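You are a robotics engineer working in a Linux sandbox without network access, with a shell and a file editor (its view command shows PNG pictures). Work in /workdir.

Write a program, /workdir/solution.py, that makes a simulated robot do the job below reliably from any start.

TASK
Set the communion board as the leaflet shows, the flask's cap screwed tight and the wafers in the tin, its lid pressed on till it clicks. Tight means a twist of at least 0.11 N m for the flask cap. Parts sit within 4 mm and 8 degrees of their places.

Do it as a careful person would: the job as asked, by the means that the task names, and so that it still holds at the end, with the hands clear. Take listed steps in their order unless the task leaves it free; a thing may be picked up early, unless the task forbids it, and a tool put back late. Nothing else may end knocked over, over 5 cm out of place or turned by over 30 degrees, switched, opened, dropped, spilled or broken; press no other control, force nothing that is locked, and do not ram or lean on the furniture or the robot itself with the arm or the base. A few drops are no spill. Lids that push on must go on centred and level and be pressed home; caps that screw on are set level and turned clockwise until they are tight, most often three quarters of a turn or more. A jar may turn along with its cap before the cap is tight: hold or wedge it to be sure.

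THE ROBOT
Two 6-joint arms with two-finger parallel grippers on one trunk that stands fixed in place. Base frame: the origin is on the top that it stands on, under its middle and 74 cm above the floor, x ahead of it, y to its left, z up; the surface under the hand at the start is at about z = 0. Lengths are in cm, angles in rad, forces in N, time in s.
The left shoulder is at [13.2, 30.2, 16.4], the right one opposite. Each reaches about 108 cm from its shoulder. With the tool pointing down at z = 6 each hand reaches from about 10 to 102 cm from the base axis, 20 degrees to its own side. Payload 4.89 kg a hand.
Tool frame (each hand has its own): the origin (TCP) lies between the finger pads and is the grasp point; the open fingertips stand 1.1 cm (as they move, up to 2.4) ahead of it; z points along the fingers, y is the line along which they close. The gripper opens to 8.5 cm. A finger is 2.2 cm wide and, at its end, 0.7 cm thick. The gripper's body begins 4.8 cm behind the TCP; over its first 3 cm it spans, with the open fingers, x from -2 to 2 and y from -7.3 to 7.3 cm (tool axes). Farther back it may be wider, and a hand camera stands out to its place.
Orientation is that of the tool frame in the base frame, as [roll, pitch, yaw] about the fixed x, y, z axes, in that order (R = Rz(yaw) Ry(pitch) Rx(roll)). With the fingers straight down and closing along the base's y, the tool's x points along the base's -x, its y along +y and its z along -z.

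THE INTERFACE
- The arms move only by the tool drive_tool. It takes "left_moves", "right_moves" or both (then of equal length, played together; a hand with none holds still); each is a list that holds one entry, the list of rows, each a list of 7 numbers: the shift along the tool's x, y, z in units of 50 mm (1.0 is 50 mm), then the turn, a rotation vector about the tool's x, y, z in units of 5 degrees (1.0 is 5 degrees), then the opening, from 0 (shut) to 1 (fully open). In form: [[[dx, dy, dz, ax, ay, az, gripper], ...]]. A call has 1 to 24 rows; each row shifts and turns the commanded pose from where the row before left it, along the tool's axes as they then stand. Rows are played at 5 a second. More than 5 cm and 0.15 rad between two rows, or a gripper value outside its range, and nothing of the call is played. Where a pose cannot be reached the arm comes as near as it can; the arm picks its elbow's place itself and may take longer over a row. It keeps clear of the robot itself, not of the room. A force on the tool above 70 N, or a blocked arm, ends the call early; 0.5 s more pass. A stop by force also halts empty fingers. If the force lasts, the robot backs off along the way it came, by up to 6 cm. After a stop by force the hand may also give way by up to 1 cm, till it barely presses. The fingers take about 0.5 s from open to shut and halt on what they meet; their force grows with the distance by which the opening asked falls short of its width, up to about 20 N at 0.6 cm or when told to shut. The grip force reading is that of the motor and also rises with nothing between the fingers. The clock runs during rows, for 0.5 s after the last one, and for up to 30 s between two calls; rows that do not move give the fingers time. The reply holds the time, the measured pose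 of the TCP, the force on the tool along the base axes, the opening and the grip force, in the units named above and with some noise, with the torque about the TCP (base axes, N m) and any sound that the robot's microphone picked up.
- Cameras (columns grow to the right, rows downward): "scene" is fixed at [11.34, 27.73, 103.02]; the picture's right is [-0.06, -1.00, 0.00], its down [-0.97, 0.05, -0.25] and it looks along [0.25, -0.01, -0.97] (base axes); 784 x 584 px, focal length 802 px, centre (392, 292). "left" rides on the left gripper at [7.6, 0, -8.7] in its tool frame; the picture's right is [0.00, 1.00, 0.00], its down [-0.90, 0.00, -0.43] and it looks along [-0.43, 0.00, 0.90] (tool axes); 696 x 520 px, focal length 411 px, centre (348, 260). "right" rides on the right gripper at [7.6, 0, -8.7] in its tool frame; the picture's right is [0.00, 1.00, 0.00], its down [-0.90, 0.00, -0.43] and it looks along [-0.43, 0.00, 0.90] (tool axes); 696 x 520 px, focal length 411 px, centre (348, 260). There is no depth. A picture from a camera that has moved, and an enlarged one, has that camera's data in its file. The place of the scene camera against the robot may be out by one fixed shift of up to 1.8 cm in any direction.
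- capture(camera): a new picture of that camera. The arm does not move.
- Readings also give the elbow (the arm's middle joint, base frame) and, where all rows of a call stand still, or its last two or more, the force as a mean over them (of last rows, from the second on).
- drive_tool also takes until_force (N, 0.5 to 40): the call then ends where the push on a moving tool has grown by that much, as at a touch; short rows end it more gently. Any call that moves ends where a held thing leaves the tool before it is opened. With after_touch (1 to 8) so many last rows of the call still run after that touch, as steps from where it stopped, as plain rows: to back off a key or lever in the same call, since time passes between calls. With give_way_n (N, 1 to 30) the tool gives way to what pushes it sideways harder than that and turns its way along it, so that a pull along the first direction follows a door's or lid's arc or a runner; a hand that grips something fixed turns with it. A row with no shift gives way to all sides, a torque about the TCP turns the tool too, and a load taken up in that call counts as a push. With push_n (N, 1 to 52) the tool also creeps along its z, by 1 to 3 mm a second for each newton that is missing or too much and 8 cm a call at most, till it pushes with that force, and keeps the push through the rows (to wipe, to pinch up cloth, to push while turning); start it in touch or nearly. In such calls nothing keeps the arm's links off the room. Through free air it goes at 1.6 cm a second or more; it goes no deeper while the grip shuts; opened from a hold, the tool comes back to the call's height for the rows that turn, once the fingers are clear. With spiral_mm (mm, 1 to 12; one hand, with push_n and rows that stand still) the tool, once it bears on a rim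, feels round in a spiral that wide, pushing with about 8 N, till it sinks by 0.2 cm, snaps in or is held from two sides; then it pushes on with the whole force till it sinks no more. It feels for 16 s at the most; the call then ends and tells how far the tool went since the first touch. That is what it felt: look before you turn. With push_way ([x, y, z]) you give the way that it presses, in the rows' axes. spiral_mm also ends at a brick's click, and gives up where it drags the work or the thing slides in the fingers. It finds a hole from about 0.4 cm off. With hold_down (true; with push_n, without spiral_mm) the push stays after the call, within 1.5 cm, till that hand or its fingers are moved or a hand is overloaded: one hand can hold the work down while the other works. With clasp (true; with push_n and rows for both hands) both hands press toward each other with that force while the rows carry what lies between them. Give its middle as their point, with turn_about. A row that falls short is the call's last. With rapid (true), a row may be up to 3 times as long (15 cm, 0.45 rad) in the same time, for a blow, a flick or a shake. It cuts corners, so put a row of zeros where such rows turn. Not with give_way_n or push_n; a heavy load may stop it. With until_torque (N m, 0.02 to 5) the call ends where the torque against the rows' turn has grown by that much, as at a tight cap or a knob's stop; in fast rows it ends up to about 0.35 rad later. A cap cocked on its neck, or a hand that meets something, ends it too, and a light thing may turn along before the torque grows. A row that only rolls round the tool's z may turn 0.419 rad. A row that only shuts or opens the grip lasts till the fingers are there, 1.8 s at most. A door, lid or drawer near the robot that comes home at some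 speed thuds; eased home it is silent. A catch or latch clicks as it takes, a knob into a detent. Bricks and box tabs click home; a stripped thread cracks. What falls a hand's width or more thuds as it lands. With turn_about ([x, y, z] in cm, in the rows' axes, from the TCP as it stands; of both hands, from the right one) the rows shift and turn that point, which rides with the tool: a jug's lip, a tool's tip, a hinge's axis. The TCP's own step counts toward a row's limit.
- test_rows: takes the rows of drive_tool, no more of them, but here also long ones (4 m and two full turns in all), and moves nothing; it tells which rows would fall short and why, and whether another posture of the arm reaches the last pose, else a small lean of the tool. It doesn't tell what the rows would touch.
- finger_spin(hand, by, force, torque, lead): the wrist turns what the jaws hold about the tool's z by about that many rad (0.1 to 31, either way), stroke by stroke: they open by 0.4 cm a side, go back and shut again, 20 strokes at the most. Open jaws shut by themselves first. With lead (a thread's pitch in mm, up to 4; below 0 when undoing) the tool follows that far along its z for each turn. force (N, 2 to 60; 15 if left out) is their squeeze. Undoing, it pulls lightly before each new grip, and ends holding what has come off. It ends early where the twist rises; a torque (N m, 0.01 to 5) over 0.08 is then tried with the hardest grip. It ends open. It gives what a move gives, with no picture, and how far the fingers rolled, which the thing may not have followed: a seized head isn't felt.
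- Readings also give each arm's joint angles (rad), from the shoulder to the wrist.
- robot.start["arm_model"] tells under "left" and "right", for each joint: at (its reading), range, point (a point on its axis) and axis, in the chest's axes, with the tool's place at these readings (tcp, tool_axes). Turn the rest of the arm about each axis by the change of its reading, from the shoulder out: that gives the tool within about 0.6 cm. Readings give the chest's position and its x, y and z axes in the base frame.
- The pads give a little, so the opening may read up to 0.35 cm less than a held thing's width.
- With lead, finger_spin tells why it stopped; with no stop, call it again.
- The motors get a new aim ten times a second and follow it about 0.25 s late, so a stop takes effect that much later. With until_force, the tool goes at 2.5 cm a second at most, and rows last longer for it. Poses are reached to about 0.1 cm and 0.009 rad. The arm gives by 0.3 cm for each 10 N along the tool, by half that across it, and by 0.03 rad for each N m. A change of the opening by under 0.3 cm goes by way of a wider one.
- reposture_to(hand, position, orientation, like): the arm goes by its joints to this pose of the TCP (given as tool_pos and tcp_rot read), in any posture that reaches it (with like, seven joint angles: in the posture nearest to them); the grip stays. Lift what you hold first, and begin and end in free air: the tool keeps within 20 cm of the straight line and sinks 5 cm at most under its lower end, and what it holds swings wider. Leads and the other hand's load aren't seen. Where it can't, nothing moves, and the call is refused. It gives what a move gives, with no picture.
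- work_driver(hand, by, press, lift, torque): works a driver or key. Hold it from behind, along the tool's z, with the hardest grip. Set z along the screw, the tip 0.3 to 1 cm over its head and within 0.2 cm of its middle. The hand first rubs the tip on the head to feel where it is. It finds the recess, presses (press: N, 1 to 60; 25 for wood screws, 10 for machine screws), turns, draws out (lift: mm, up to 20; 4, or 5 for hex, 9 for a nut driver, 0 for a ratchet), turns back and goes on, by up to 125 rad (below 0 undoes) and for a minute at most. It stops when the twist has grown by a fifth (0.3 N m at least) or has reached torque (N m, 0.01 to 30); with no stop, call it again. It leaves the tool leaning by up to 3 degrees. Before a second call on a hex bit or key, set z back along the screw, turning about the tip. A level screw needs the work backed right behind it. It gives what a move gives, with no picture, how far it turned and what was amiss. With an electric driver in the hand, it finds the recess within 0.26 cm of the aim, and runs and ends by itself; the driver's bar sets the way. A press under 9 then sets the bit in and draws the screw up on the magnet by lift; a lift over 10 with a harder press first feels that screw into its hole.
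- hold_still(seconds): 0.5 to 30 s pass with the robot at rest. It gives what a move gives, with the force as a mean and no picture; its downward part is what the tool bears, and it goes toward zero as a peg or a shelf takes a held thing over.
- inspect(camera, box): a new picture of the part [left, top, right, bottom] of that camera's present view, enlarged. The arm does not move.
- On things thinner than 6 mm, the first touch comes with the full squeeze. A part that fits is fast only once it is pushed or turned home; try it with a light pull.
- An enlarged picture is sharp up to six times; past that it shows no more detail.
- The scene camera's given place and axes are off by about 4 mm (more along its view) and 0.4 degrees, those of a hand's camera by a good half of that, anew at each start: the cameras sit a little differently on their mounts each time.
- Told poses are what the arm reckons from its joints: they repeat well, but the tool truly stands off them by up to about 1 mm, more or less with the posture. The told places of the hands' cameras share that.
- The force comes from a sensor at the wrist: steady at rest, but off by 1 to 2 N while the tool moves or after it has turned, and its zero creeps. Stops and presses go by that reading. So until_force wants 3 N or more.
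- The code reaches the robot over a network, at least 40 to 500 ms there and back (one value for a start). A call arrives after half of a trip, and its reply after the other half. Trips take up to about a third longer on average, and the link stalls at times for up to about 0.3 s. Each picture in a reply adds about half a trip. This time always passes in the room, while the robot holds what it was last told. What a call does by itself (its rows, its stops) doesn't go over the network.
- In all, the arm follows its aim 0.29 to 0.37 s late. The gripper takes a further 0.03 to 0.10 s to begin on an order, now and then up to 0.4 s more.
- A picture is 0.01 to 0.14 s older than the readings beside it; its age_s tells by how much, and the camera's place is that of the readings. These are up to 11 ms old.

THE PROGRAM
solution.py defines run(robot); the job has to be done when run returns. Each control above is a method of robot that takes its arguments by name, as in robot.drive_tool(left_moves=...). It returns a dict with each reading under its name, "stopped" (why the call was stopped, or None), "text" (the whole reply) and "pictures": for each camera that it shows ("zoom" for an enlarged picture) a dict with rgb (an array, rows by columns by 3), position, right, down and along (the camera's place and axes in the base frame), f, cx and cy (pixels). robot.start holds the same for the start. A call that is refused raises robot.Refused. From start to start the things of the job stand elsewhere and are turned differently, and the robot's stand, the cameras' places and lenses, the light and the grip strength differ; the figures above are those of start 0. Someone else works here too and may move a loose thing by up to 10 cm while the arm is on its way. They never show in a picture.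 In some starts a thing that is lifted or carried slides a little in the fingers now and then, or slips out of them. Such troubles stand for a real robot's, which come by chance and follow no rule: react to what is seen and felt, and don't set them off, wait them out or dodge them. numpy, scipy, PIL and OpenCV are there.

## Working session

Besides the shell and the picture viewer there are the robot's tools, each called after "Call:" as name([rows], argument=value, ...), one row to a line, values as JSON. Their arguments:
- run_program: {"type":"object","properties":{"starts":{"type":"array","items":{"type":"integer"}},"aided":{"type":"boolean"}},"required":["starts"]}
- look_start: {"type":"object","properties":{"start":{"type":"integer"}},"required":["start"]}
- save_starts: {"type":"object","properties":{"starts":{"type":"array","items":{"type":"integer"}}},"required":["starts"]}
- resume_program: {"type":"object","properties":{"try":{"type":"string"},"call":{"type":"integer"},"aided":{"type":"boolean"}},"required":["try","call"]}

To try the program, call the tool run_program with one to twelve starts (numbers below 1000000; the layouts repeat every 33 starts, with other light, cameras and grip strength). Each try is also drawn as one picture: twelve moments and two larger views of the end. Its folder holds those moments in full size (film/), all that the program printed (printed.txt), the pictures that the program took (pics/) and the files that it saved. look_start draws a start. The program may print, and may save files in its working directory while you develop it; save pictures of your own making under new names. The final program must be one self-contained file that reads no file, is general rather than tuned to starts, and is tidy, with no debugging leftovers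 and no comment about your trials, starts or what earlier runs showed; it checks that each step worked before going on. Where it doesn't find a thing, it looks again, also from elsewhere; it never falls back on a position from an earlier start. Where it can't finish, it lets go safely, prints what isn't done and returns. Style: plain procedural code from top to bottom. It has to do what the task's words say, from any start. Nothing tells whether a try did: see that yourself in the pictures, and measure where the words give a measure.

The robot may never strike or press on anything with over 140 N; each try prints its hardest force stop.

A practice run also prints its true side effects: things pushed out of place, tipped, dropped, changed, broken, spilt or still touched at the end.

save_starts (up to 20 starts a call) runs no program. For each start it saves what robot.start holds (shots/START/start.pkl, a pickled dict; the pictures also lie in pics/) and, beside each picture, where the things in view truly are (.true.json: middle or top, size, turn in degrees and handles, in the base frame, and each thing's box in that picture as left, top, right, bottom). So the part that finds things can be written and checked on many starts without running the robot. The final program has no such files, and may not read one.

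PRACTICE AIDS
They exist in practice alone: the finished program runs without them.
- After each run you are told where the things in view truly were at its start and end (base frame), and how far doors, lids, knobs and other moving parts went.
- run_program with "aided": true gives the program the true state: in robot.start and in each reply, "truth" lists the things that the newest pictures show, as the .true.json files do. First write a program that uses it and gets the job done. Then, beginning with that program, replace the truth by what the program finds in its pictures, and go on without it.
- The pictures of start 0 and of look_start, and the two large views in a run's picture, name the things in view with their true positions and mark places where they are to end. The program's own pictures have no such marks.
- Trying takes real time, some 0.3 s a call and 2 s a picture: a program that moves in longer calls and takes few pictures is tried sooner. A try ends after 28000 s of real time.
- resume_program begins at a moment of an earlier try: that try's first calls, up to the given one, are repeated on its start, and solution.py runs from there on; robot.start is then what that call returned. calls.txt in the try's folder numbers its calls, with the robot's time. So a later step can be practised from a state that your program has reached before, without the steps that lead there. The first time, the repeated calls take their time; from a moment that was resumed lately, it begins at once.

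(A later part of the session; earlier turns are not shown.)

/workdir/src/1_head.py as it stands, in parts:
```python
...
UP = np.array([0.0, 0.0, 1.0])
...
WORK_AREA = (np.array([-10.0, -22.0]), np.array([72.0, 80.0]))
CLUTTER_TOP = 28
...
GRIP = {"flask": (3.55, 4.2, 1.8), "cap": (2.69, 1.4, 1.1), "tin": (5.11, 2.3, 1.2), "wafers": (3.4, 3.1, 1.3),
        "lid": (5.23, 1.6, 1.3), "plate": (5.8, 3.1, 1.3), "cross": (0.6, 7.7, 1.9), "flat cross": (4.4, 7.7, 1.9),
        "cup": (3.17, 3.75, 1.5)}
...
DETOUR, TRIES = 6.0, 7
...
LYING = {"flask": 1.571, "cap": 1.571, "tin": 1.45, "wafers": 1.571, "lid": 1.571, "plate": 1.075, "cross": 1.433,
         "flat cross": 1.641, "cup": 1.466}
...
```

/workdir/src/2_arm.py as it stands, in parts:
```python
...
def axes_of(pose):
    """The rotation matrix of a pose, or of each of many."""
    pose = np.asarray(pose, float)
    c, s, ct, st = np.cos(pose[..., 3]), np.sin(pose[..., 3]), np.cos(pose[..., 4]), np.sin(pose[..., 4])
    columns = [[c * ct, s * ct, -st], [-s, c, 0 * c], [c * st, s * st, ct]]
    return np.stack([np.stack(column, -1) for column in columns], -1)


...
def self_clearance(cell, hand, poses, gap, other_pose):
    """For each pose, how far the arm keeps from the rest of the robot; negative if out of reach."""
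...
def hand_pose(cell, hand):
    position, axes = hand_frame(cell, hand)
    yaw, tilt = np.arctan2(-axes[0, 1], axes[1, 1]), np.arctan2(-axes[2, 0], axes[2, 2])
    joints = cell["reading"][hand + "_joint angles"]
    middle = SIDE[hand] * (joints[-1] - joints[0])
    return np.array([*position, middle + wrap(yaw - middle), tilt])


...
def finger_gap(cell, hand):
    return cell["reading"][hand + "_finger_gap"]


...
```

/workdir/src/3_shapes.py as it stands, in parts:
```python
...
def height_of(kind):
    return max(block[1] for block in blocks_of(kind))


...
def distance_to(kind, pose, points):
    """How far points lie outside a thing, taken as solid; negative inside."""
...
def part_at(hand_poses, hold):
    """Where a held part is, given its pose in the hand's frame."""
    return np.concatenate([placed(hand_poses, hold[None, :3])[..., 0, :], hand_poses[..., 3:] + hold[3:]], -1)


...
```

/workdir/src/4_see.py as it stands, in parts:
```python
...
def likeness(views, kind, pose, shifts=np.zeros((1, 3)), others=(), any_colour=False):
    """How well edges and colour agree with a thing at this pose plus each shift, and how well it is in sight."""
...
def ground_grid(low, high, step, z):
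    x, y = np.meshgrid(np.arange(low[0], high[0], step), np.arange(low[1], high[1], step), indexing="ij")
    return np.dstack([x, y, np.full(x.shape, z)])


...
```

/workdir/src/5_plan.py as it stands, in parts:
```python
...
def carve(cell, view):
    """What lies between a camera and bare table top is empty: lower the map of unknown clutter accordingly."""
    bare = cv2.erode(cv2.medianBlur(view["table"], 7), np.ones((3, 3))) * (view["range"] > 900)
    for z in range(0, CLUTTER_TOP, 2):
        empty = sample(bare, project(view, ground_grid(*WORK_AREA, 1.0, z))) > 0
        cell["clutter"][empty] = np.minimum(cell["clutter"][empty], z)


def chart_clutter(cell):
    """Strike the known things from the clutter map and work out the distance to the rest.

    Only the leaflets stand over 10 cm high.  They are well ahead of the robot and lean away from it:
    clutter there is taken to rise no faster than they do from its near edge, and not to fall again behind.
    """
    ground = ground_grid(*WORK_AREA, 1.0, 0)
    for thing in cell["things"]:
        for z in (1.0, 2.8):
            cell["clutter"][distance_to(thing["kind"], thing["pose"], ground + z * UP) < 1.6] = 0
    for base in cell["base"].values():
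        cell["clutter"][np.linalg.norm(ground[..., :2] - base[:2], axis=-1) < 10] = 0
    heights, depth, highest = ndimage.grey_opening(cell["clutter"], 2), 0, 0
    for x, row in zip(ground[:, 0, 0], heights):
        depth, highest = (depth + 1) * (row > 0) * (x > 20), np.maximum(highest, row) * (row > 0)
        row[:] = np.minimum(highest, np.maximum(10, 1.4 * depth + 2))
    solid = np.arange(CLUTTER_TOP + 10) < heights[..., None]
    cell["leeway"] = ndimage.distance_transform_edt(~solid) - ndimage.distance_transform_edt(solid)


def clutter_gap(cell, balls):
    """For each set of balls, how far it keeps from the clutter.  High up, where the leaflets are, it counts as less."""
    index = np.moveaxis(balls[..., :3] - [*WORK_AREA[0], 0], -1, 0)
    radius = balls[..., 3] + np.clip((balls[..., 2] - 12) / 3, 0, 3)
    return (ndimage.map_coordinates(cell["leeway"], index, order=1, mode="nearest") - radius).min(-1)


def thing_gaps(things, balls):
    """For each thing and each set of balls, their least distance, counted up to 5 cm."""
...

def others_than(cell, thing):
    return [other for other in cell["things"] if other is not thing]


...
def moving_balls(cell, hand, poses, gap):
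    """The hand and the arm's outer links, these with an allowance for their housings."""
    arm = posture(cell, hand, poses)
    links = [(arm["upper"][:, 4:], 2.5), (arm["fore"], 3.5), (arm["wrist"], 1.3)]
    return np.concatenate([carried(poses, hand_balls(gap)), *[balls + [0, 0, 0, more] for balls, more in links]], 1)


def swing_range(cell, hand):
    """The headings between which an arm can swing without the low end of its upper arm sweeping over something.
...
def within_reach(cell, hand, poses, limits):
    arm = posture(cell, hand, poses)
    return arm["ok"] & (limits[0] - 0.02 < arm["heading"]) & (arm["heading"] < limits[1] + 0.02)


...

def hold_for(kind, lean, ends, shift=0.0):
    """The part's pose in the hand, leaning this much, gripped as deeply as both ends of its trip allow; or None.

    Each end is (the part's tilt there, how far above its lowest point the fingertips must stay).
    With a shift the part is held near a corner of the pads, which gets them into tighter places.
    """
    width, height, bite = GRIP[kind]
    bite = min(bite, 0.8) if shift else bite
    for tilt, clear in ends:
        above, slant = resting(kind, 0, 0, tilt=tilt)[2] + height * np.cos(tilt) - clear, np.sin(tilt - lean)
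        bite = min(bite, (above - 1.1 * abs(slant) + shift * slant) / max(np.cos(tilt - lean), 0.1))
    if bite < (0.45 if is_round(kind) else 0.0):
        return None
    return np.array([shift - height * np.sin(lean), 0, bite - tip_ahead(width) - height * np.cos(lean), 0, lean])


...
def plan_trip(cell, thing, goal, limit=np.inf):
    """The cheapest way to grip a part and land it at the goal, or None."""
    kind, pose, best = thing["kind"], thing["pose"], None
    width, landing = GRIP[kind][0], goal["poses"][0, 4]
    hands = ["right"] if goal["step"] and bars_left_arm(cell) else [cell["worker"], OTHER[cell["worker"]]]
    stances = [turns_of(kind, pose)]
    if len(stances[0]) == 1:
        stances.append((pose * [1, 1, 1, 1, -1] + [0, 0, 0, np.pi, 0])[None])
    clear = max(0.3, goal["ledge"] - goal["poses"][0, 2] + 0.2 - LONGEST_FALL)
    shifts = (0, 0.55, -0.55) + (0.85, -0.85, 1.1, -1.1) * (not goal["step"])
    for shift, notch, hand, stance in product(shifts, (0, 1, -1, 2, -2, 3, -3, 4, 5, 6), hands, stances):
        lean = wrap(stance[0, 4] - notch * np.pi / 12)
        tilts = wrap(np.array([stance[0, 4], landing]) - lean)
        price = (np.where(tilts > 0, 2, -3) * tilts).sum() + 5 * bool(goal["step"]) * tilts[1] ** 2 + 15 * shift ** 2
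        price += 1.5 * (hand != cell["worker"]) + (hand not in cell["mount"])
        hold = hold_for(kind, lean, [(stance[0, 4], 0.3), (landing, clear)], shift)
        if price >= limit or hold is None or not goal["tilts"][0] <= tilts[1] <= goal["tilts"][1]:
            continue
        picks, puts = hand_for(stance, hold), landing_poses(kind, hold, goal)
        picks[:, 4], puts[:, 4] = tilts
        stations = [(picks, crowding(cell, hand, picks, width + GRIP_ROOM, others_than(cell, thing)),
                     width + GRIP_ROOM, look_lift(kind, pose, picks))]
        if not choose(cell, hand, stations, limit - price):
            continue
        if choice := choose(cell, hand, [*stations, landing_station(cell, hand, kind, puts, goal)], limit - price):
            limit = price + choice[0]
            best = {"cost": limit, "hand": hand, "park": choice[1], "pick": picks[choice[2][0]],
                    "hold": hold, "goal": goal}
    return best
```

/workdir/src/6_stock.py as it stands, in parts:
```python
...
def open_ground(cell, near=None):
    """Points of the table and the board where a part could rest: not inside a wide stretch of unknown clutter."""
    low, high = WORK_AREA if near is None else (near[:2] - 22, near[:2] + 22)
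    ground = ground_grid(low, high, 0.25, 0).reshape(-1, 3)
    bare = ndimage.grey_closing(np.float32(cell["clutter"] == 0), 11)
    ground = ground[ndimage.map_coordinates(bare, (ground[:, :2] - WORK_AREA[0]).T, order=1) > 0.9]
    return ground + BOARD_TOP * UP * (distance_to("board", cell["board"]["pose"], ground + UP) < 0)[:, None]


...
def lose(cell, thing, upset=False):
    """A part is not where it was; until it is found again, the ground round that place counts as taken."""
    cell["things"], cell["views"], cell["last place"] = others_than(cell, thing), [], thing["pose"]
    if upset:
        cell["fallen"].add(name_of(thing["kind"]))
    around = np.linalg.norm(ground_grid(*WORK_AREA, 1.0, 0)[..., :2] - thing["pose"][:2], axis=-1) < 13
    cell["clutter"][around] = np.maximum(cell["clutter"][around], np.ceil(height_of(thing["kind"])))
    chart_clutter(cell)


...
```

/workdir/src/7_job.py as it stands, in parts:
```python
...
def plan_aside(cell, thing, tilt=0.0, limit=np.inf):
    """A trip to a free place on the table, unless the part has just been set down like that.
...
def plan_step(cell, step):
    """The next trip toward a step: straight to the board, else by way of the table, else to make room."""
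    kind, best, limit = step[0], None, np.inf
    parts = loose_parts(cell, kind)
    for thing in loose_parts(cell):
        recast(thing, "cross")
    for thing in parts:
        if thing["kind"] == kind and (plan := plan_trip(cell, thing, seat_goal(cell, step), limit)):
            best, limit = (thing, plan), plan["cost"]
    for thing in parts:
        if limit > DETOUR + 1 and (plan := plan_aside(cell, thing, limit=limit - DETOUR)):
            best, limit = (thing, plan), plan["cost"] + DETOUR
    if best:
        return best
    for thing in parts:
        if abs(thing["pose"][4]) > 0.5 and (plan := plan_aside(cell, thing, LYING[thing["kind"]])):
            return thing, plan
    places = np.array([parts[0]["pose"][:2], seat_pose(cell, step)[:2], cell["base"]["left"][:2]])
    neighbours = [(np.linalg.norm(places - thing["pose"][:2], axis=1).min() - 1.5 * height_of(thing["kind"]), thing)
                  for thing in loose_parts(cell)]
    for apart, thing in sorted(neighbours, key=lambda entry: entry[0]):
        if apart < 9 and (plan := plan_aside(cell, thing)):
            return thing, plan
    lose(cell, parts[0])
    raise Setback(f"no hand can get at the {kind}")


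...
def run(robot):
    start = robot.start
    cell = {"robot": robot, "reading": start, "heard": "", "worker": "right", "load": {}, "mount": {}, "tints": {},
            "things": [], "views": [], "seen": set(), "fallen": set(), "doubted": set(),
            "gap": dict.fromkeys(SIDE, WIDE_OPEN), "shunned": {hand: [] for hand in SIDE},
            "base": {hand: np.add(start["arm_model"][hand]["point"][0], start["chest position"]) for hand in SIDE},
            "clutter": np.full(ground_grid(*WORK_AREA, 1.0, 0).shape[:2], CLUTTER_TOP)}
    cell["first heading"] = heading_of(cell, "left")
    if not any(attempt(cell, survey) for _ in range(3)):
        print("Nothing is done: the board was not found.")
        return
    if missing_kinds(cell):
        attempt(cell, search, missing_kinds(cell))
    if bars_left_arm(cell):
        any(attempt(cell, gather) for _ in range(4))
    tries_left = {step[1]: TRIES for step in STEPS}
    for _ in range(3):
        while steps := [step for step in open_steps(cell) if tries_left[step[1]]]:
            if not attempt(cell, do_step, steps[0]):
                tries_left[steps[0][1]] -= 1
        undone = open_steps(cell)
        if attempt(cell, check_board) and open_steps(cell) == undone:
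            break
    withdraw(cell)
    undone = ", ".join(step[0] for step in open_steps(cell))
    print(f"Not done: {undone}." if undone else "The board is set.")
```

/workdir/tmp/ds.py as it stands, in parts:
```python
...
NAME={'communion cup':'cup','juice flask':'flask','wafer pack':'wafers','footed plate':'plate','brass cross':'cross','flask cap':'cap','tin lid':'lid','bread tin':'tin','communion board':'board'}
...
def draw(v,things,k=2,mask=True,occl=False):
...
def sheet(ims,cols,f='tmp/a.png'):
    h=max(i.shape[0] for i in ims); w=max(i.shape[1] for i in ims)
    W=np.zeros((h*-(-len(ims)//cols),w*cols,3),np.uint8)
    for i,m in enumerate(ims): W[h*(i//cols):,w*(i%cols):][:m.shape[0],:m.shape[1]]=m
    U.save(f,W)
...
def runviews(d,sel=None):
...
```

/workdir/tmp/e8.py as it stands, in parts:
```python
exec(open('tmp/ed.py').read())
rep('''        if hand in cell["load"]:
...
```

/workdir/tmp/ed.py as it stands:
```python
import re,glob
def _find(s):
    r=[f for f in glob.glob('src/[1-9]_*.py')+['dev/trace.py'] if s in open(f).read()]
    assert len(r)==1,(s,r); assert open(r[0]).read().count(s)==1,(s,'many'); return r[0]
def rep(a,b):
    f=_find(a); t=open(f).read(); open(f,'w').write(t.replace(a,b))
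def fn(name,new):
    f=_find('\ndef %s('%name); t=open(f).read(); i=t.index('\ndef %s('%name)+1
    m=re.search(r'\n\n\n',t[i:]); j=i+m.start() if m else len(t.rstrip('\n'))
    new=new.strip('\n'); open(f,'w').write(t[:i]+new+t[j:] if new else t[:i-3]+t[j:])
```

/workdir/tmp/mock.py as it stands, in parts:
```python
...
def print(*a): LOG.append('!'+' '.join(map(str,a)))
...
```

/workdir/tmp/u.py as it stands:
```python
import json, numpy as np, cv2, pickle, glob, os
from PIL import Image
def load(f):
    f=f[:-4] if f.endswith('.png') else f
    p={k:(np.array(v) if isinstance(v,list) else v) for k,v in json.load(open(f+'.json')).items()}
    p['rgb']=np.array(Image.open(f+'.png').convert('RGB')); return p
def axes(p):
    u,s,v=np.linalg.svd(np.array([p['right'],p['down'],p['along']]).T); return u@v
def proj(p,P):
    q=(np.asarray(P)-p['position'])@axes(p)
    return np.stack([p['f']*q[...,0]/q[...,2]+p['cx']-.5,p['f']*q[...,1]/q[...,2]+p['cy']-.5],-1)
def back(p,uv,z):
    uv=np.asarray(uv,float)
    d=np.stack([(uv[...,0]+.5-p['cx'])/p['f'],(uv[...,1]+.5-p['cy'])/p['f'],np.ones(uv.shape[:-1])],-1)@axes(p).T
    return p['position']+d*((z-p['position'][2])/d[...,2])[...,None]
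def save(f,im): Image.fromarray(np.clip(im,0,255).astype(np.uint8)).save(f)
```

```bash
cd /workdir && cat > tmp/t1.py <<'E'
exec(open('tmp/ds.py').read())
F=pickle.load(open('runs/040_start1034/fails.pkl','rb'))
call,cell,hand,goal=F[0]
robot_agrees=lambda *a: True
start=hand_pose(cell,hand); print(start, cell.keys())
chart_clutter(cell)
gap=max(finger_gap(cell,hand),cell['gap'][hand])
poses=start+np.outer(np.arange(-4,30,2),[0,0,1,0,0])
b=moving_balls(cell,hand,poses,gap)
print(clutter_gap(cell,b)); print(thing_gaps(cell['things'],b).min(0)); print(self_clearance(cell,hand,poses,gap,hand_pose(cell,'right')))
print(within_reach(cell,hand,poses,swing_range(cell,hand)))
g=clutter_gap(cell,b[0][:,None]); i=np.argsort(g)[:6]; print(np.c_[b[0][i],g[i]])
H=(cell['leeway']<0).sum(-1)
print(H[55:82:2,14:34:2].T)
print(cell['clutter'][55:82:2,14:34:2].T)
E
python3 tmp/t1.py; ls runs/040_start1034/film; python3 - <<'E'
import pickle
P=pickle.load(open('/workdir/runs/040_start1034/data.pkl','rb'))
s={}
for p in P:
    for t in p['truth'] or []:
        if 'leaf' in t['name'] or 'card' in t['name']: s.setdefault((t['name'],tuple(t['centre'])),(p['call'],t))
for k,v in s.items(): print(v)
E
```

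```text
[50.71   3.96   6.79  -0.785 -0.785] dict_keys(['reading', 'heard', 'worker', 'load', 'mount', 'things', 'seen', 'fallen', 'doubted', 'gap', 'shunned', 'base', 'clutter', 'first heading', 'board', 'last place'])
[-2.816 -2.483 -2.483 -2.558 -3.224 -3.891 -4.558 -5.224 -5.012 -4.802 -4.699 -2.761 -1.756 -0.622  0.775  2.308  4.063]
[2.775 3.733 5.    5.    5.    5.    5.    5.    5.    5.    5.    5.    5.    5.    5.    5.    5.   ]
[12.857 12.857 12.857 12.857 12.857 12.857 12.857 12.857 12.857 12.857 12.857 12.857 12.857 12.857 12.857 12.857 12.857]
[ True  True  True  True  True  True  True  True  True  True  True  True  True  True  True  True  True]
[[53.902  7.231  1.782  0.4   -2.816]
 [47.442  0.765  1.782  0.4   -2.618]
 [54.278  6.856  2.312  0.4   -2.547]
 [54.278  6.856  2.312  0.4   -2.547]
 [53.683 10.39   6.224  0.8   -2.483]
 [54.653  6.481  2.843  0.4   -2.292]]
[[ 0  0  0  0 10 10 10 11 14 17 20 23 25 28]
 [ 8  8  8  8 21 24 27 28 28 28 28 28 28 28]
 [ 4  4  4  4 20 23 25 28 28 28 28 28 28 28]
 [ 4  4  4  4  4 25 28 28 28 28 28 28 28 28]
 [ 4  4  4  4 24 27 28 28 28 28 28 28 28 28]
 [ 4  4  4  4 24 27 28 28 28 28 28 28 28 28]
 [ 4  4  4  4  4 25 28 28 28 28 28 28 28 28]
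 [ 4  4  4  4  4 25 28 28 28 28 28 28 28 28]
 [ 4  4  4  4  4 25 28 28 28 28 28 28 28 28]
 [ 4  4  4  4 23 25 28 28 28 28 28 28 28 28]]
[[ 0  0  0  0 28 28 28 28 28 28 28 28 28 28]
 [ 4  4  4  4 28 28 28 28 28 28 28 28 28 28]
 [ 4  4  4  4 28 28 28 28 28 28 28 28 28 28]
 [ 4  4  4  4  4 28 28 28 28 28 28 28 28 28]
 [ 4  4  4  4 28 28 28 28 28 28 28 28 28 28]
 [ 4  4  4  4 28 28 28 28 28 28 28 28 28 28]
 [ 4  4  4  4  4 28 28 28 28 28 28 28 28 28]
 [ 4  4  4  4  4 28 28 28 28 28 28 28 28 28]
 [ 4  4  4  4  4 28 28 28 28 28 28 28 28 28]
 [ 4  4  4  4 28 28 28 28 28 28 28 28 28 28]]
00_0s.png
01_54s.png
02_97s.png
03_153s.png
04_246s.png
05_344s.png
06_533s.png
07_694s.png
08_858s.png
09_1061s.png
10_1244s.png
11_1469s.png
(5, {'name': 'marker leaflet', 'centre': [62.1, -18.0, 13.3], 'size': [42.0, 19.3, 26.5], 'yaw': -90.0, 'tilt': 0, 'foot_top_z': [0.0, 26.5]})
(14, {'name': 'communion leaflet', 'centre': [61.9, 25.5, 13.3], 'size': [42.0, 19.3, 26.5], 'yaw': -90.0, 'tilt': 0, 'foot_top_z': [0.0, 26.5]})
(70, {'name': 'bible stand leaflet', 'centre': [45.4, 81.0, 13.3], 'size': [42.0, 19.3, 26.5], 'yaw': -90.0, 'tilt': 0, 'foot_top_z': [0.0, 26.5]})
```

```bash
cd /workdir && cat > tmp/drops.py <<'E'
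exec(open('tmp/ds.py').read())
import re,os
n=0
for d in sorted(glob.glob('runs/0*')):
    if not os.path.exists(d+'/log.txt') or d<'runs/019' or (len(sys.argv)>1 and d<'runs/'+sys.argv[1]): continue
    n+=1
    L=open(d+'/log.txt').read()
    ms=re.findall(r'\[(\d+) \d+\] !! SETBACK the (\w+(?: cross)?) (slipped|does not sit prop|could not be lifted|did not show)',L)
    if not ms: continue
    P=pickle.load(open(d+'/data.pkl','rb'))
    end=open(d+'/printed.txt').read().strip().split('\n')[-1][:40]
    for c,k,w in ms[:3]:
        c=int(c); T=[]
        for p in P:
            if p['call']>c-1 and p['truth']:
                T=[(t['centre'],t['tilt']) for t in p['truth'] if NAME.get(t['name'])==k.split()[-1] and (k!='cup' or t['tilt']>5)]
                if T or p['call']>c+14: break
        print(d[5:],c,k,w,T[:2],end)
print(n)
E
python3 tmp/drops.py
```

```text
025_start3 197 plate does not sit prop [([51.8, 52.7, 1.6], 0)] Not done: flask, cap.
025_start7 292 plate slipped [([40.5, 52.5, 1.7], 0)] The board is set.
025_start8 1252 cross did not show [([16.5, 23.2, 6.1], 0)] Not done: wafers, lid.
028_start12 171 tin slipped [([21.1, 42.6, 1.5], 0)] The board is set.
028_start15 426 cup slipped [] The board is set.
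028_start8 320 plate slipped [([30.5, 31.0, 2.2], 62)] The board is set.
028_start8 349 plate does not sit prop [([30.5, 31.1, 2.1], 62)] The board is set.
029_start13 72 flask does not sit prop [([3.5, 20.3, 4.7], 9)] The board is set.
029_start17 346 cup slipped [([49.2, -10.1, 1.4], 84)] The board is set.
029_start19 381 cup slipped [([48.2, 14.6, 1.4], 84)] The board is set.
032_start28 405 cup slipped [([47.0, 44.5, 1.4], 84)] The board is set.
032_start28 429 cup slipped [([47.1, 30.2, 1.4], 84)] The board is set.
032_start29 100 flask did not show [([23.9, 20.6, 4.7], 0)] The board is set.
032_start31 364 lid slipped [([40.3, 46.2, 0.9], 0)] The board is set.
032_start31 751 cup does not sit prop [] The board is set.
032_start32 300 plate slipped [([42.6, 34.4, 1.7], 0)] The board is set.
033_start109 2860 tin slipped [([30.8, 39.2, 1.5], 0)] Not done: cap.
033_start112 185 tin slipped [([30.6, 33.7, 1.5], 0)] The board is set.
033_start122 492 cup slipped [([45.8, 6.4, 1.4], 84)] The board is set.
038_start1077 75 cap slipped [([45.5, 37.3, 0.8], 0)] The board is set.
040_start1034 400 cup slipped [([50.0, 4.4, 1.4], 84)] Not done: cup.
82
```

```bash
cd /workdir && cp -r src tmp/src_bak2 && cat > tmp/e1.py <<'E'
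exec(open('tmp/ed.py').read())
rep('''        cell["clutter"][empty] = np.minimum(cell["clutter"][empty], z)''','''        cell["clutter"][:, empty] = np.minimum(cell["clutter"][:, empty], z)''')
rep('''lower the map of unknown clutter accordingly."""''','''lower the maps of unknown clutter accordingly."""''')
fn('chart_clutter','''def chart_clutter(cell):
    """Strike the known things from the two clutter maps, of fixtures and of lost parts, and measure to the rest.

    A lying part may have rolled up against a fixture, which has to stay on the map.
    Only the leaflets stand over 10 cm high.  They are well ahead of the robot and lean away from it:
    clutter there is taken to rise no faster than they do from its near edge, and not to fall again behind.
    """
    ground = ground_grid(*WORK_AREA, 1.0, 0)
    for thing, z in product(cell["things"], (1.0, 2.8)):
        cell["clutter"][int(is_lying(thing)):, distance_to(thing["kind"], thing["pose"], ground + z * UP) < 1.6] = 0
    for base in cell["base"].values():
        cell["clutter"][:, np.linalg.norm(ground[..., :2] - base[:2], axis=-1) < 10] = 0
    (fixtures, lost), depth, highest = ndimage.grey_opening(cell["clutter"], (1, 2, 2)), 0, 0
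    for x, row in zip(ground[:, 0, 0], fixtures):
        depth, highest = (depth + 1) * (row > 0) * (x > 20), np.maximum(highest, row) * (row > 0)
        row[:] = np.minimum(highest, np.maximum(10, 1.4 * depth + 2))
    solid = np.arange(CLUTTER_TOP + 10) < np.maximum(fixtures, lost)[..., None]
    cell["leeway"] = ndimage.distance_transform_edt(~solid) - ndimage.distance_transform_edt(solid)
''')
rep('''def others_than(cell, thing):''','''def is_lying(thing):
    return abs(thing["pose"][4]) > 0.5


def others_than(cell, thing):''')
rep('''np.float32(cell["clutter"] == 0), 11)''','''np.float32(cell["clutter"][0] == 0), 11)''')
rep('''    cell["clutter"][around] = np.maximum(cell["clutter"][around], np.ceil(height_of(thing["kind"])))''','''    cell["clutter"][1, around] = np.maximum(cell["clutter"][1, around], np.ceil(height_of(thing["kind"])))''')
rep('''"clutter": np.full(ground_grid(*WORK_AREA, 1.0, 0).shape[:2], CLUTTER_TOP)}''','''"clutter": np.array([ground_grid(*WORK_AREA, 1.0, z)[..., 2] for z in (CLUTTER_TOP, 0)])}''')
# low grip
rep('''def hold_for(kind, lean, ends, shift=0.0):''','''def hold_for(kind, lean, ends, shift=0.0, lower=0.0):''')
rep('''    With a shift the part is held near a corner of the pads, which gets them into tighter places.
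    """
    width, height, bite = GRIP[kind]
    bite = min(bite, 0.8) if shift else bite
''','''    To get into tighter places, the part may be held with a shift toward a corner of the pads, or lower on its body.
    """
    width, height, bite = GRIP[kind]
    height, bite = height - lower, min(bite, 0.8) if shift else bite
''')
rep('''    shifts = (0, 0.55, -0.55) + (0.85, -0.85, 1.1, -1.1) * (not goal["step"])
    for shift, notch, hand, stance in product(shifts, (0, 1, -1, 2, -2, 3, -3, 4, 5, 6), hands, stances):''','''    grips = [(shift, 0) for shift in (0, 0.55, -0.55) + (0.85, -0.85, 1.1, -1.1) * (not goal["step"])]
    if landing > 1 and kind in ("flask", "wafers", "cup"):
        grips.append((0, 2.2))
    for (shift, lower), notch, hand, stance in product(grips, (0, 1, -1, 2, -2, 3, -3, 4, 5, 6), hands, stances):''')
rep('''(landing, clear)], shift)''','''(landing, clear)], shift, lower)''')
rep('''    for thing in parts:
        if limit > DETOUR + 1 and (plan := plan_aside(cell, thing, limit=limit - DETOUR)):
            best, limit = (thing, plan), plan["cost"] + DETOUR
    if best:
        return best
    for thing in parts:
        if abs(thing["pose"][4]) > 0.5 and (plan := plan_aside(cell, thing, LYING[thing["kind"]])):
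            return thing, plan
''','''    for thing in parts:
        for detour, tilt in [(DETOUR, 0.0), (2 * DETOUR, LYING[thing["kind"]])][:1 + is_lying(thing)]:
            if limit > detour + 1 and (plan := plan_aside(cell, thing, tilt, limit - detour)):
                best, limit = (thing, plan), plan["cost"] + detour
    if best:
        return best
''')
E
python3 tmp/e1.py; grep -n 'clutter"\]\|clutter.\]' src/*.py dev/trace.py tmp/mock.py tmp/stock.py | cut -c1-170; grep -n "def lower\|lower" src/*.py | cut -c1-140; cat tmp/mock.py
```

```text
src/5_plan.py:10:        cell["clutter"][:, empty] = np.minimum(cell["clutter"][:, empty], z)
src/5_plan.py:22:        cell["clutter"][int(is_lying(thing)):, distance_to(thing["kind"], thing["pose"], ground + z * UP) < 1.6] = 0
src/5_plan.py:24:        cell["clutter"][:, np.linalg.norm(ground[..., :2] - base[:2], axis=-1) < 10] = 0
src/5_plan.py:25:    (fixtures, lost), depth, highest = ndimage.grey_opening(cell["clutter"], (1, 2, 2)), 0, 0
src/6_stock.py:56:    bare = ndimage.grey_closing(np.float32(cell["clutter"][0] == 0), 11)
src/6_stock.py:103:    cell["clutter"][1, around] = np.maximum(cell["clutter"][1, around], np.ceil(height_of(thing["kind"])))
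tmp/mock.py:36:    c['reading']=P[0]['cell']['reading']; c.update(views=[],seen={t['kind'] for t in c['things']},doubted=set(),shunned={h:[] for h in SIDE},worker='right'
tmp/stock.py:7:    cell['clutter']=np.full(cell['clutter'].shape,CLUTTER_TOP)
tmp/stock.py:10:    take_stock(cell); s=d[5:]+' bare %.2f '%(cell['clutter']==0).mean(); rec=[]
src/5_plan.py:6:    """What lies between a camera and bare table top is empty: lower the maps of unknown clutter accordingly."""
src/5_plan.py:251:def hold_for(kind, lean, ends, shift=0.0, lower=0.0):
src/5_plan.py:255:    To get into tighter places, the part may be held with a shift toward a corner of the pads, or lower on its body.
src/5_plan.py:258:    height, bite = height - lower, min(bite, 0.8) if shift else bite
src/5_plan.py:308:    for (shift, lower), notch, hand, stance in product(grips, (0, 1, -1, 2, -2, 3, -3, 4, 5, 6), hands, stances):
src/5_plan.py:313:        hold = hold_for(kind, lean, [(stance[0, 4], 0.3), (landing, clear)], shift, lower)
src/7_job.py:151:def lower(cell, hand, goal):
src/7_job.py:198:    lower(cell, hand, goal)
src/7_job.py:368:    lower(cell, hand, seat_goal(cell, step))
# planner-only mock: perfect arm, no vision
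exec(open('tmp/ds.py').read())
import copy
class Ref(Exception): pass
class Mock:
    Refused=Ref
    def __init__(s,cell): s.c=cell; s.r=dict(cell['reading']); s.minself=9; s.low=9
    def test_rows(s,**k): return {'text':''}
    def drive_tool(s,**k):
        h='left' if 'left_moves' in k else 'right'; r=dict(s.r); p=np.array(r[h+'_tool_pos'],float); R=Rotation.from_euler('xyz',r[h+'_tcp_rot']).as_matrix()
        for row in k[h+'_moves'][0]:
            if np.linalg.norm(row[:3])>1.001 or (np.linalg.norm(row[3:6])>1.72 and np.abs(row[:5]).max()>0): raise Ref('long row')
            p=p+R@np.array(row[:3])*5; R=R@Rotation.from_rotvec(np.array(row[3:6])*5,degrees=True).as_matrix(); r['time_s']+=.2
        A=R@TOOL_TO_HAND; pose=np.array([*p,np.arctan2(-A[0,1],A[1,1]),np.arctan2(-A[2,0],A[2,2])]); a=posture(s.c,h,pose[None])
        r[h+'_tool_pos']=p; r[h+'_tcp_rot']=Rotation.from_matrix(R).as_euler('xyz'); r[h+'_joint angles']=[-SIDE[h]*a['heading'][0],0,0,0,0,0,SIDE[h]*a['roll'][0]]
        r[h+'_finger_gap']=max(row[6]*8.5,s.width if row[6]==0 or abs(row[6]*8.5-3.1)<1e-6 else 0); r['stopped']=None; r['text']=''; r['time_s']+=.7; s.r=r; return r
_close=close_on
def close_on(cell,hand,kind,*a): cell['robot'].width=GRIP[kind][0]; _close(cell,hand,kind,*a)
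def look(cell,hand): return None
def check_surroundings(*a): pass
def check_hold(*a): pass
def recognise(cell,view,thing,extra=()): return thing['pose'],True,True
def calibrate(cell,hand):
    for roll,z in ((2.1,16),(0,14),(-2.1,16)): look_with(cell,hand,cell['board']['pose'],z,roll)
    cell['mount'][hand]=np.zeros(6)
def screw_tight(cell,hand,cap): cap['pose'][2]=7.4; LOG.append('roll%.1f'%sum(roll_room(cell,hand,cap)))
def press_home(*a): pass
def search(cell,kinds): cell.pop('last place',None); raise Setback('search')
_ps=plan_step
def plan_step(cell,step):
    t,p=_ps(cell,step); LOG.append('%s:%s%.0f%s%s'%(t['kind'][:3],p['hand'][0],p['cost'],'' if p['goal']['step'] else 'A','' if p['hand']=='left' or p['park'][3]>2.8 else '@%.1f'%p['park'][3])); return t,p
def print(*a): LOG.append('!'+' '.join(map(str,a)))
import builtins; say=builtins.print
def state(d):
    P=pickle.load(open(d+'/data.pkl','rb')); c=next((p for p in P if p['by']=='pick_up'),P[-1])['cell']; c['mount'].pop('left',0)
    c['reading']=P[0]['cell']['reading']; c.update(views=[],seen={t['kind'] for t in c['things']},doubted=set(),shunned={h:[] for h in SIDE},worker='right'); c['first heading']=heading_of(c,'left'); c['clutter']=c['clutter'].astype(int)
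    return c
def sim(c,steps=STEPS):
    global LOG; LOG=[]; c['robot']=Mock(c); chart_clutter(c); tries={s[1]:4 for s in STEPS}; bars_left_arm(c) and attempt(c,gather)
    while st:=[s for s in open_steps(c) if tries[s[1]] and s in steps]:
        if not attempt(c,do_step,st[0]): tries[st[0][1]]-=1
    return [s[0] for s in open_steps(c) if s in steps]
def latest(): 
    D={}
    for d in sorted(glob.glob('runs/*_start*')):
        if int(d[5:8])>=16 and glob.glob(d+'/log.txt') and 'hold G' in open(d+'/log.txt').read(): D[int(d.split('start')[1])%33]=d
    return dict(sorted(D.items()))
if __name__=='__main__':
    for s,d in latest().items():
        if sys.argv[1:] and str(s) not in sys.argv[1:]: continue
        c=state(d); t=time.time(); u=sim(c); attempt(c,check_board); withdraw(c); say(s,u,'%.0fs'%(time.time()-t),*LOG)
```

```bash
cd /workdir && sed -i 's/shift=0.0, lower=0.0)/shift=0.0, sunk=0.0)/; s/height - lower, min/height - sunk, min/; s/for (shift, lower), notch/for (shift, sunk), notch/; s/clear)\], shift, lower)/clear)], shift, sunk)/' src/5_plan.py && cat >> tmp/ds.py <<'E'
def fixcell(c):
    if np.ndim(c['clutter'])==2: c['clutter']=np.array([c['clutter'],0*c['clutter']],float)
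    return c
E
sed -i "s/c\['clutter'\]=c\['clutter'\].astype(int)/fixcell(c)/" tmp/mock.py; sed -i "s/cell\['clutter'\]=np.full(cell\['clutter'\].shape,CLUTTER_TOP)/cell['clutter']=np.full(cell['clutter'].shape[-2:],CLUTTER_TOP); fixcell(cell)/; s/(cell\['clutter'\]==0).mean/(cell['clutter'][0]==0).mean/" tmp/stock.py; ls -t tmp/*.py | head -50 | tr '\n' ' '; grep -l likeliest_hold tmp/*.py; grep -l check_hold tmp/*.py
```

```text
tmp/stock.py tmp/mock.py tmp/ds.py tmp/e1.py tmp/drops.py tmp/t1.py tmp/slides.py tmp/e8.py tmp/e7.py tmp/mem.py tmp/q9.py tmp/e6.py tmp/e5.py tmp/q8.py tmp/e4.py tmp/e3.py tmp/e2.py tmp/q7.py tmp/q6.py tmp/q5.py tmp/q4.py tmp/q3.py tmp/colp.py tmp/col.py tmp/q2.py tmp/q1.py tmp/evh2.py tmp/evh.py tmp/held.py tmp/ly.py tmp/e.py tmp/q.py tmp/when.py tmp/reach.py tmp/why.py tmp/t3.py tmp/t2.py tmp/probe.py tmp/shape.py tmp/holds.py tmp/ed.py tmp/t6.py tmp/t5.py tmp/t4.py tmp/k.py tmp/m3.py tmp/m2.py tmp/m1.py tmp/u.py tmp/mont.py tmp/evh2.py
tmp/mem.py
tmp/t2.py
tmp/e.py
tmp/evh2.py
tmp/mock.py
```

```bash
cd /workdir && cat tmp/evh2.py; cat > tmp/t1.py <<'E'
exec(open('tmp/ds.py').read())
V=runviews('runs/040_start1026',lambda p:p['call'] in (306,312,316,321,329,334,349))
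ims=[]
first=V[1]['cell']['load']['left']['hold']
for v in V:
    c=v['cell']; L=dict(c['load']['left'],hold=first); here=hand_pose(c,'left')
    xs=np.arange(-14,15)*.05; zs=np.arange(-70,4)*.05; ys=np.arange(-3,4)*.05
    S=np.array(list(product(xs,ys,zs)))
    sc=likeness([v],'cross',part_at(here,L['hold']),S@axes_of(here).T,any_colour=True)[0].reshape(len(xs),len(ys),len(zs))
    m=sc.max((0,1)); print(v['call'],' '.join('%.1f:%.2f'%(z,s) for z,s in list(zip(zs,m))[::4]), S[sc.argmax()])
    ims.append(draw(v,[dict(kind='cross',pose=part_at(here,L['hold']+[*S[sc.argmax()],0,0]))],2,False)[300:1000,500:900])
sheet(ims,4)
E
python3 tmp/t1.py
```

```text
exec(open('tmp/ds.py').read())
from multiprocessing import Pool
cv2.setNumThreads(1); np.set_printoptions(precision=2)
if len(sys.argv)>1: exec(open(sys.argv[1]).read())
def one(f):
    out=[]; load=None
    for r in pickle.load(open(f,'rb')):
        v=r['view']; v['grain']=np.float32(v['grain']); v['range']=cv2.resize(np.float32(r['rng']),(696,520),interpolation=cv2.INTER_NEAREST)
        for c in COLOURS: v[c]=np.ones((520,696),np.uint8)
        if r['by']=='pick_up': load=dict(r['load']); load.pop('score',0); first=None
        if load is None: continue
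        cell={'load':{'h':load}}; globals()['hand_pose']=lambda c,h:r['here']; prior=load['hold'].copy()
        pr=GRIPPED if r['by']=='pick_up' else CARRIED
        s,_=likeliest_hold(v,r['here'],load,pr); s2,h2=likeliest_hold(v,r['here'],load,UPSET) if FULL else (0,prior)
        try: check_hold(cell,'h',v,pr); bad=0
        except Setback: bad=1
        k=load['kind']; e=middle_of(k,load['hold'])-r['true']
        out.append(dict(d=r['d'],call=r['call'],by=r['by'],k=k,s=s,s0=load['score'],s2=s2,e=e,e2=middle_of(k,h2)-r['true'],sw2=h2[4]-prior[4],bad=bad,dt=abs(np.degrees(wrap(r['here'][4]+load['hold'][4])))-r['tilt'],ep=middle_of(k,prior)-r['true']))
    return out
FULL=False
with Pool(2) as p: R=sum(p.map(one,sorted(glob.glob('tmp/held/*.pkl'))),[])
pickle.dump(R,open('tmp/evh2.pkl','wb'))
for k in GRIP:
    r=[x for x in R if x['k']==k and x['by']!='pick_up']
    if r: print(k,len(r),'score',np.percentile([x['s'] for x in r],[0,5,50]),'ratio',np.percentile([x['s']/x['s0'] for x in r],[0,5]),'mean',np.mean([x['e'] for x in r],0),'sd',np.std([x['e'] for x in r],0))
for x in R:
    if abs(x['e']).max()>0.33 or x['bad'] or abs(x['dt'])>5: print(x['d'],x['call'],x['by'],x['k'],'%.2f/%.2f'%(x['s'],x['s0']),x['e'],'prior',x['ep'],'dt %.0f'%x['dt'],x['bad'])
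306 -3.5:0.24 -3.3:0.25 -3.1:0.27 -2.9:0.29 -2.7:0.31 -2.5:0.34 -2.3:0.39 -2.1:0.49 -1.9:0.55 -1.7:0.56 -1.5:0.60 -1.3:0.63 -1.1:0.65 -0.9:0.67 -0.7:0.68 -0.5:0.70 -0.3:0.72 -0.1:0.75 0.1:0.75 [ 0.05  0.   -0.1 ]
312 -3.5:0.68 -3.3:0.67 -3.1:0.69 -2.9:0.71 -2.7:0.72 -2.5:0.73 -2.3:0.74 -2.1:0.75 -1.9:0.74 -1.7:0.72 -1.5:0.73 -1.3:0.71 -1.1:0.72 -0.9:0.71 -0.7:0.73 -0.5:0.70 -0.3:0.63 -0.1:0.60 0.1:0.57 [-0.1  -0.15 -2.1 ]
316 -3.5:0.67 -3.3:0.67 -3.1:0.66 -2.9:0.67 -2.7:0.68 -2.5:0.69 -2.3:0.69 -2.1:0.69 -1.9:0.69 -1.7:0.67 -1.5:0.67 -1.3:0.64 -1.1:0.66 -0.9:0.66 -0.7:0.66 -0.5:0.60 -0.3:0.57 -0.1:0.56 0.1:0.51 [-0.1  0.  -2.2]
321 -3.5:0.50 -3.3:0.51 -3.1:0.50 -2.9:0.53 -2.7:0.54 -2.5:0.54 -2.3:0.54 -2.1:0.55 -1.9:0.55 -1.7:0.58 -1.5:0.58 -1.3:0.57 -1.1:0.59 -0.9:0.59 -0.7:0.57 -0.5:0.59 -0.3:0.56 -0.1:0.56 0.1:0.56 [-0.7  -0.15 -0.55]
329 -3.5:0.35 -3.3:0.36 -3.1:0.38 -2.9:0.36 -2.7:0.36 -2.5:0.37 -2.3:0.38 -2.1:0.42 -1.9:0.43 -1.7:0.42 -1.5:0.44 -1.3:0.46 -1.1:0.49 -0.9:0.44 -0.7:0.41 -0.5:0.42 -0.3:0.45 -0.1:0.47 0.1:0.45 [-0.7  -0.15 -1.1 ]
334 -3.5:0.69 -3.3:0.70 -3.1:0.69 -2.9:0.71 -2.7:0.72 -2.5:0.73 -2.3:0.72 -2.1:0.73 -1.9:0.73 -1.7:0.70 -1.5:0.71 -1.3:0.71 -1.1:0.72 -0.9:0.67 -0.7:0.64 -0.5:0.60 -0.3:0.58 -0.1:0.60 0.1:0.59 [-0.45 -0.15 -2.  ]
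349 -3.5:0.64 -3.3:0.65 -3.1:0.65 -2.9:0.64 -2.7:0.63 -2.5:0.62 -2.3:0.63 -2.1:0.63 -1.9:0.63 -1.7:0.62 -1.5:0.60 -1.3:0.58 -1.1:0.57 -0.9:0.60 -0.7:0.61 -0.5:0.61 -0.3:0.58 -0.1:0.57 0.1:0.55 [ 0.55  0.   -3.25]
```

View /workdir/tmp/a.png

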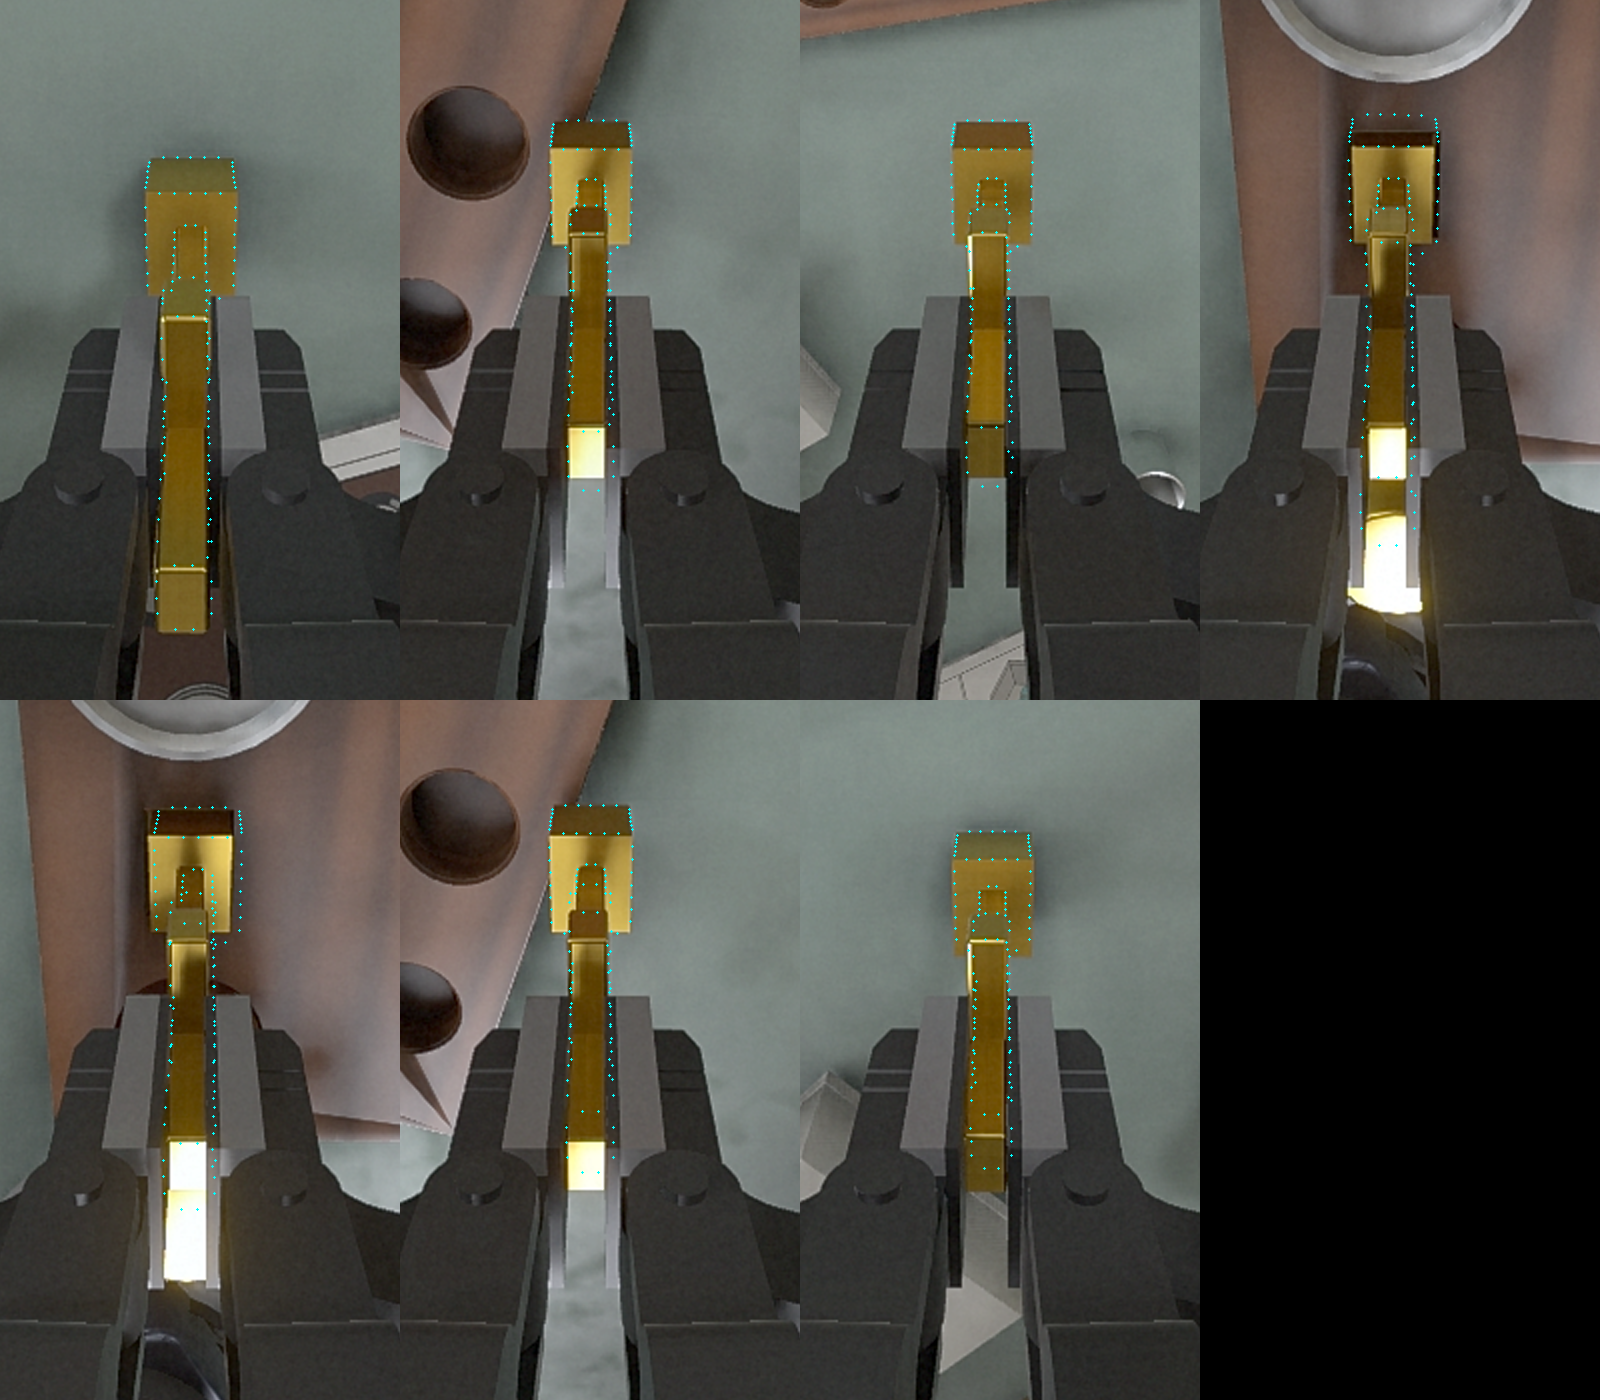

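```bash
cd /workdir && cat tmp/evh.py; ls tmp/held | wc -l; du -sh tmp/held runs; df -h . | tail -1
```

```text
exec(open('tmp/ds.py').read())
from multiprocessing import Pool
cv2.setNumThreads(1)
def one(d):
    R=[]
    for v in runviews(d,lambda p:p['cell']['load'] and p['by'] in('pick_up','line_up','lower')):
        c=v['cell']; h=list(c['load'])[0]; L=c['load'][h]; here=hand_pose(c,h); est=middle_of(L['kind'],part_at(here,L['hold']))
        T=[x for x in v['truth'] if NAME.get(x['name'])==name_of(L['kind'])]
        if not T: continue
        t=min(T,key=lambda x:np.linalg.norm(est-x['centre']))
        R.append(dict(d=d[5:],call=v['call'],by=v['by'],here=here,load=dict(L),true=(t['centre']-here[:3])@axes_of(here),tilt=t['tilt'],
           view={k:(v[k].astype(np.float16) if k in('grain',) else v[k]) for k in('position','axes','f','centre','grain')},rng=v['range'][::4,::4].astype(np.float16)))
    pickle.dump(R,open('tmp/held/'+d[5:]+'.pkl','wb')); return len(R)
import os; os.makedirs('tmp/held',exist_ok=True)
D=[d for d in sorted(glob.glob('runs/0*_start*')) if int(d[5:8]) in (28,29,31,32) and not os.path.exists('tmp/held/'+d[5:]+'.pkl')]
with Pool(2) as p: print(p.map(one,D))
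28
1.2G	tmp/held
3.6G	runs
/dev/vda        252G  7.4G   74G  10% /
```

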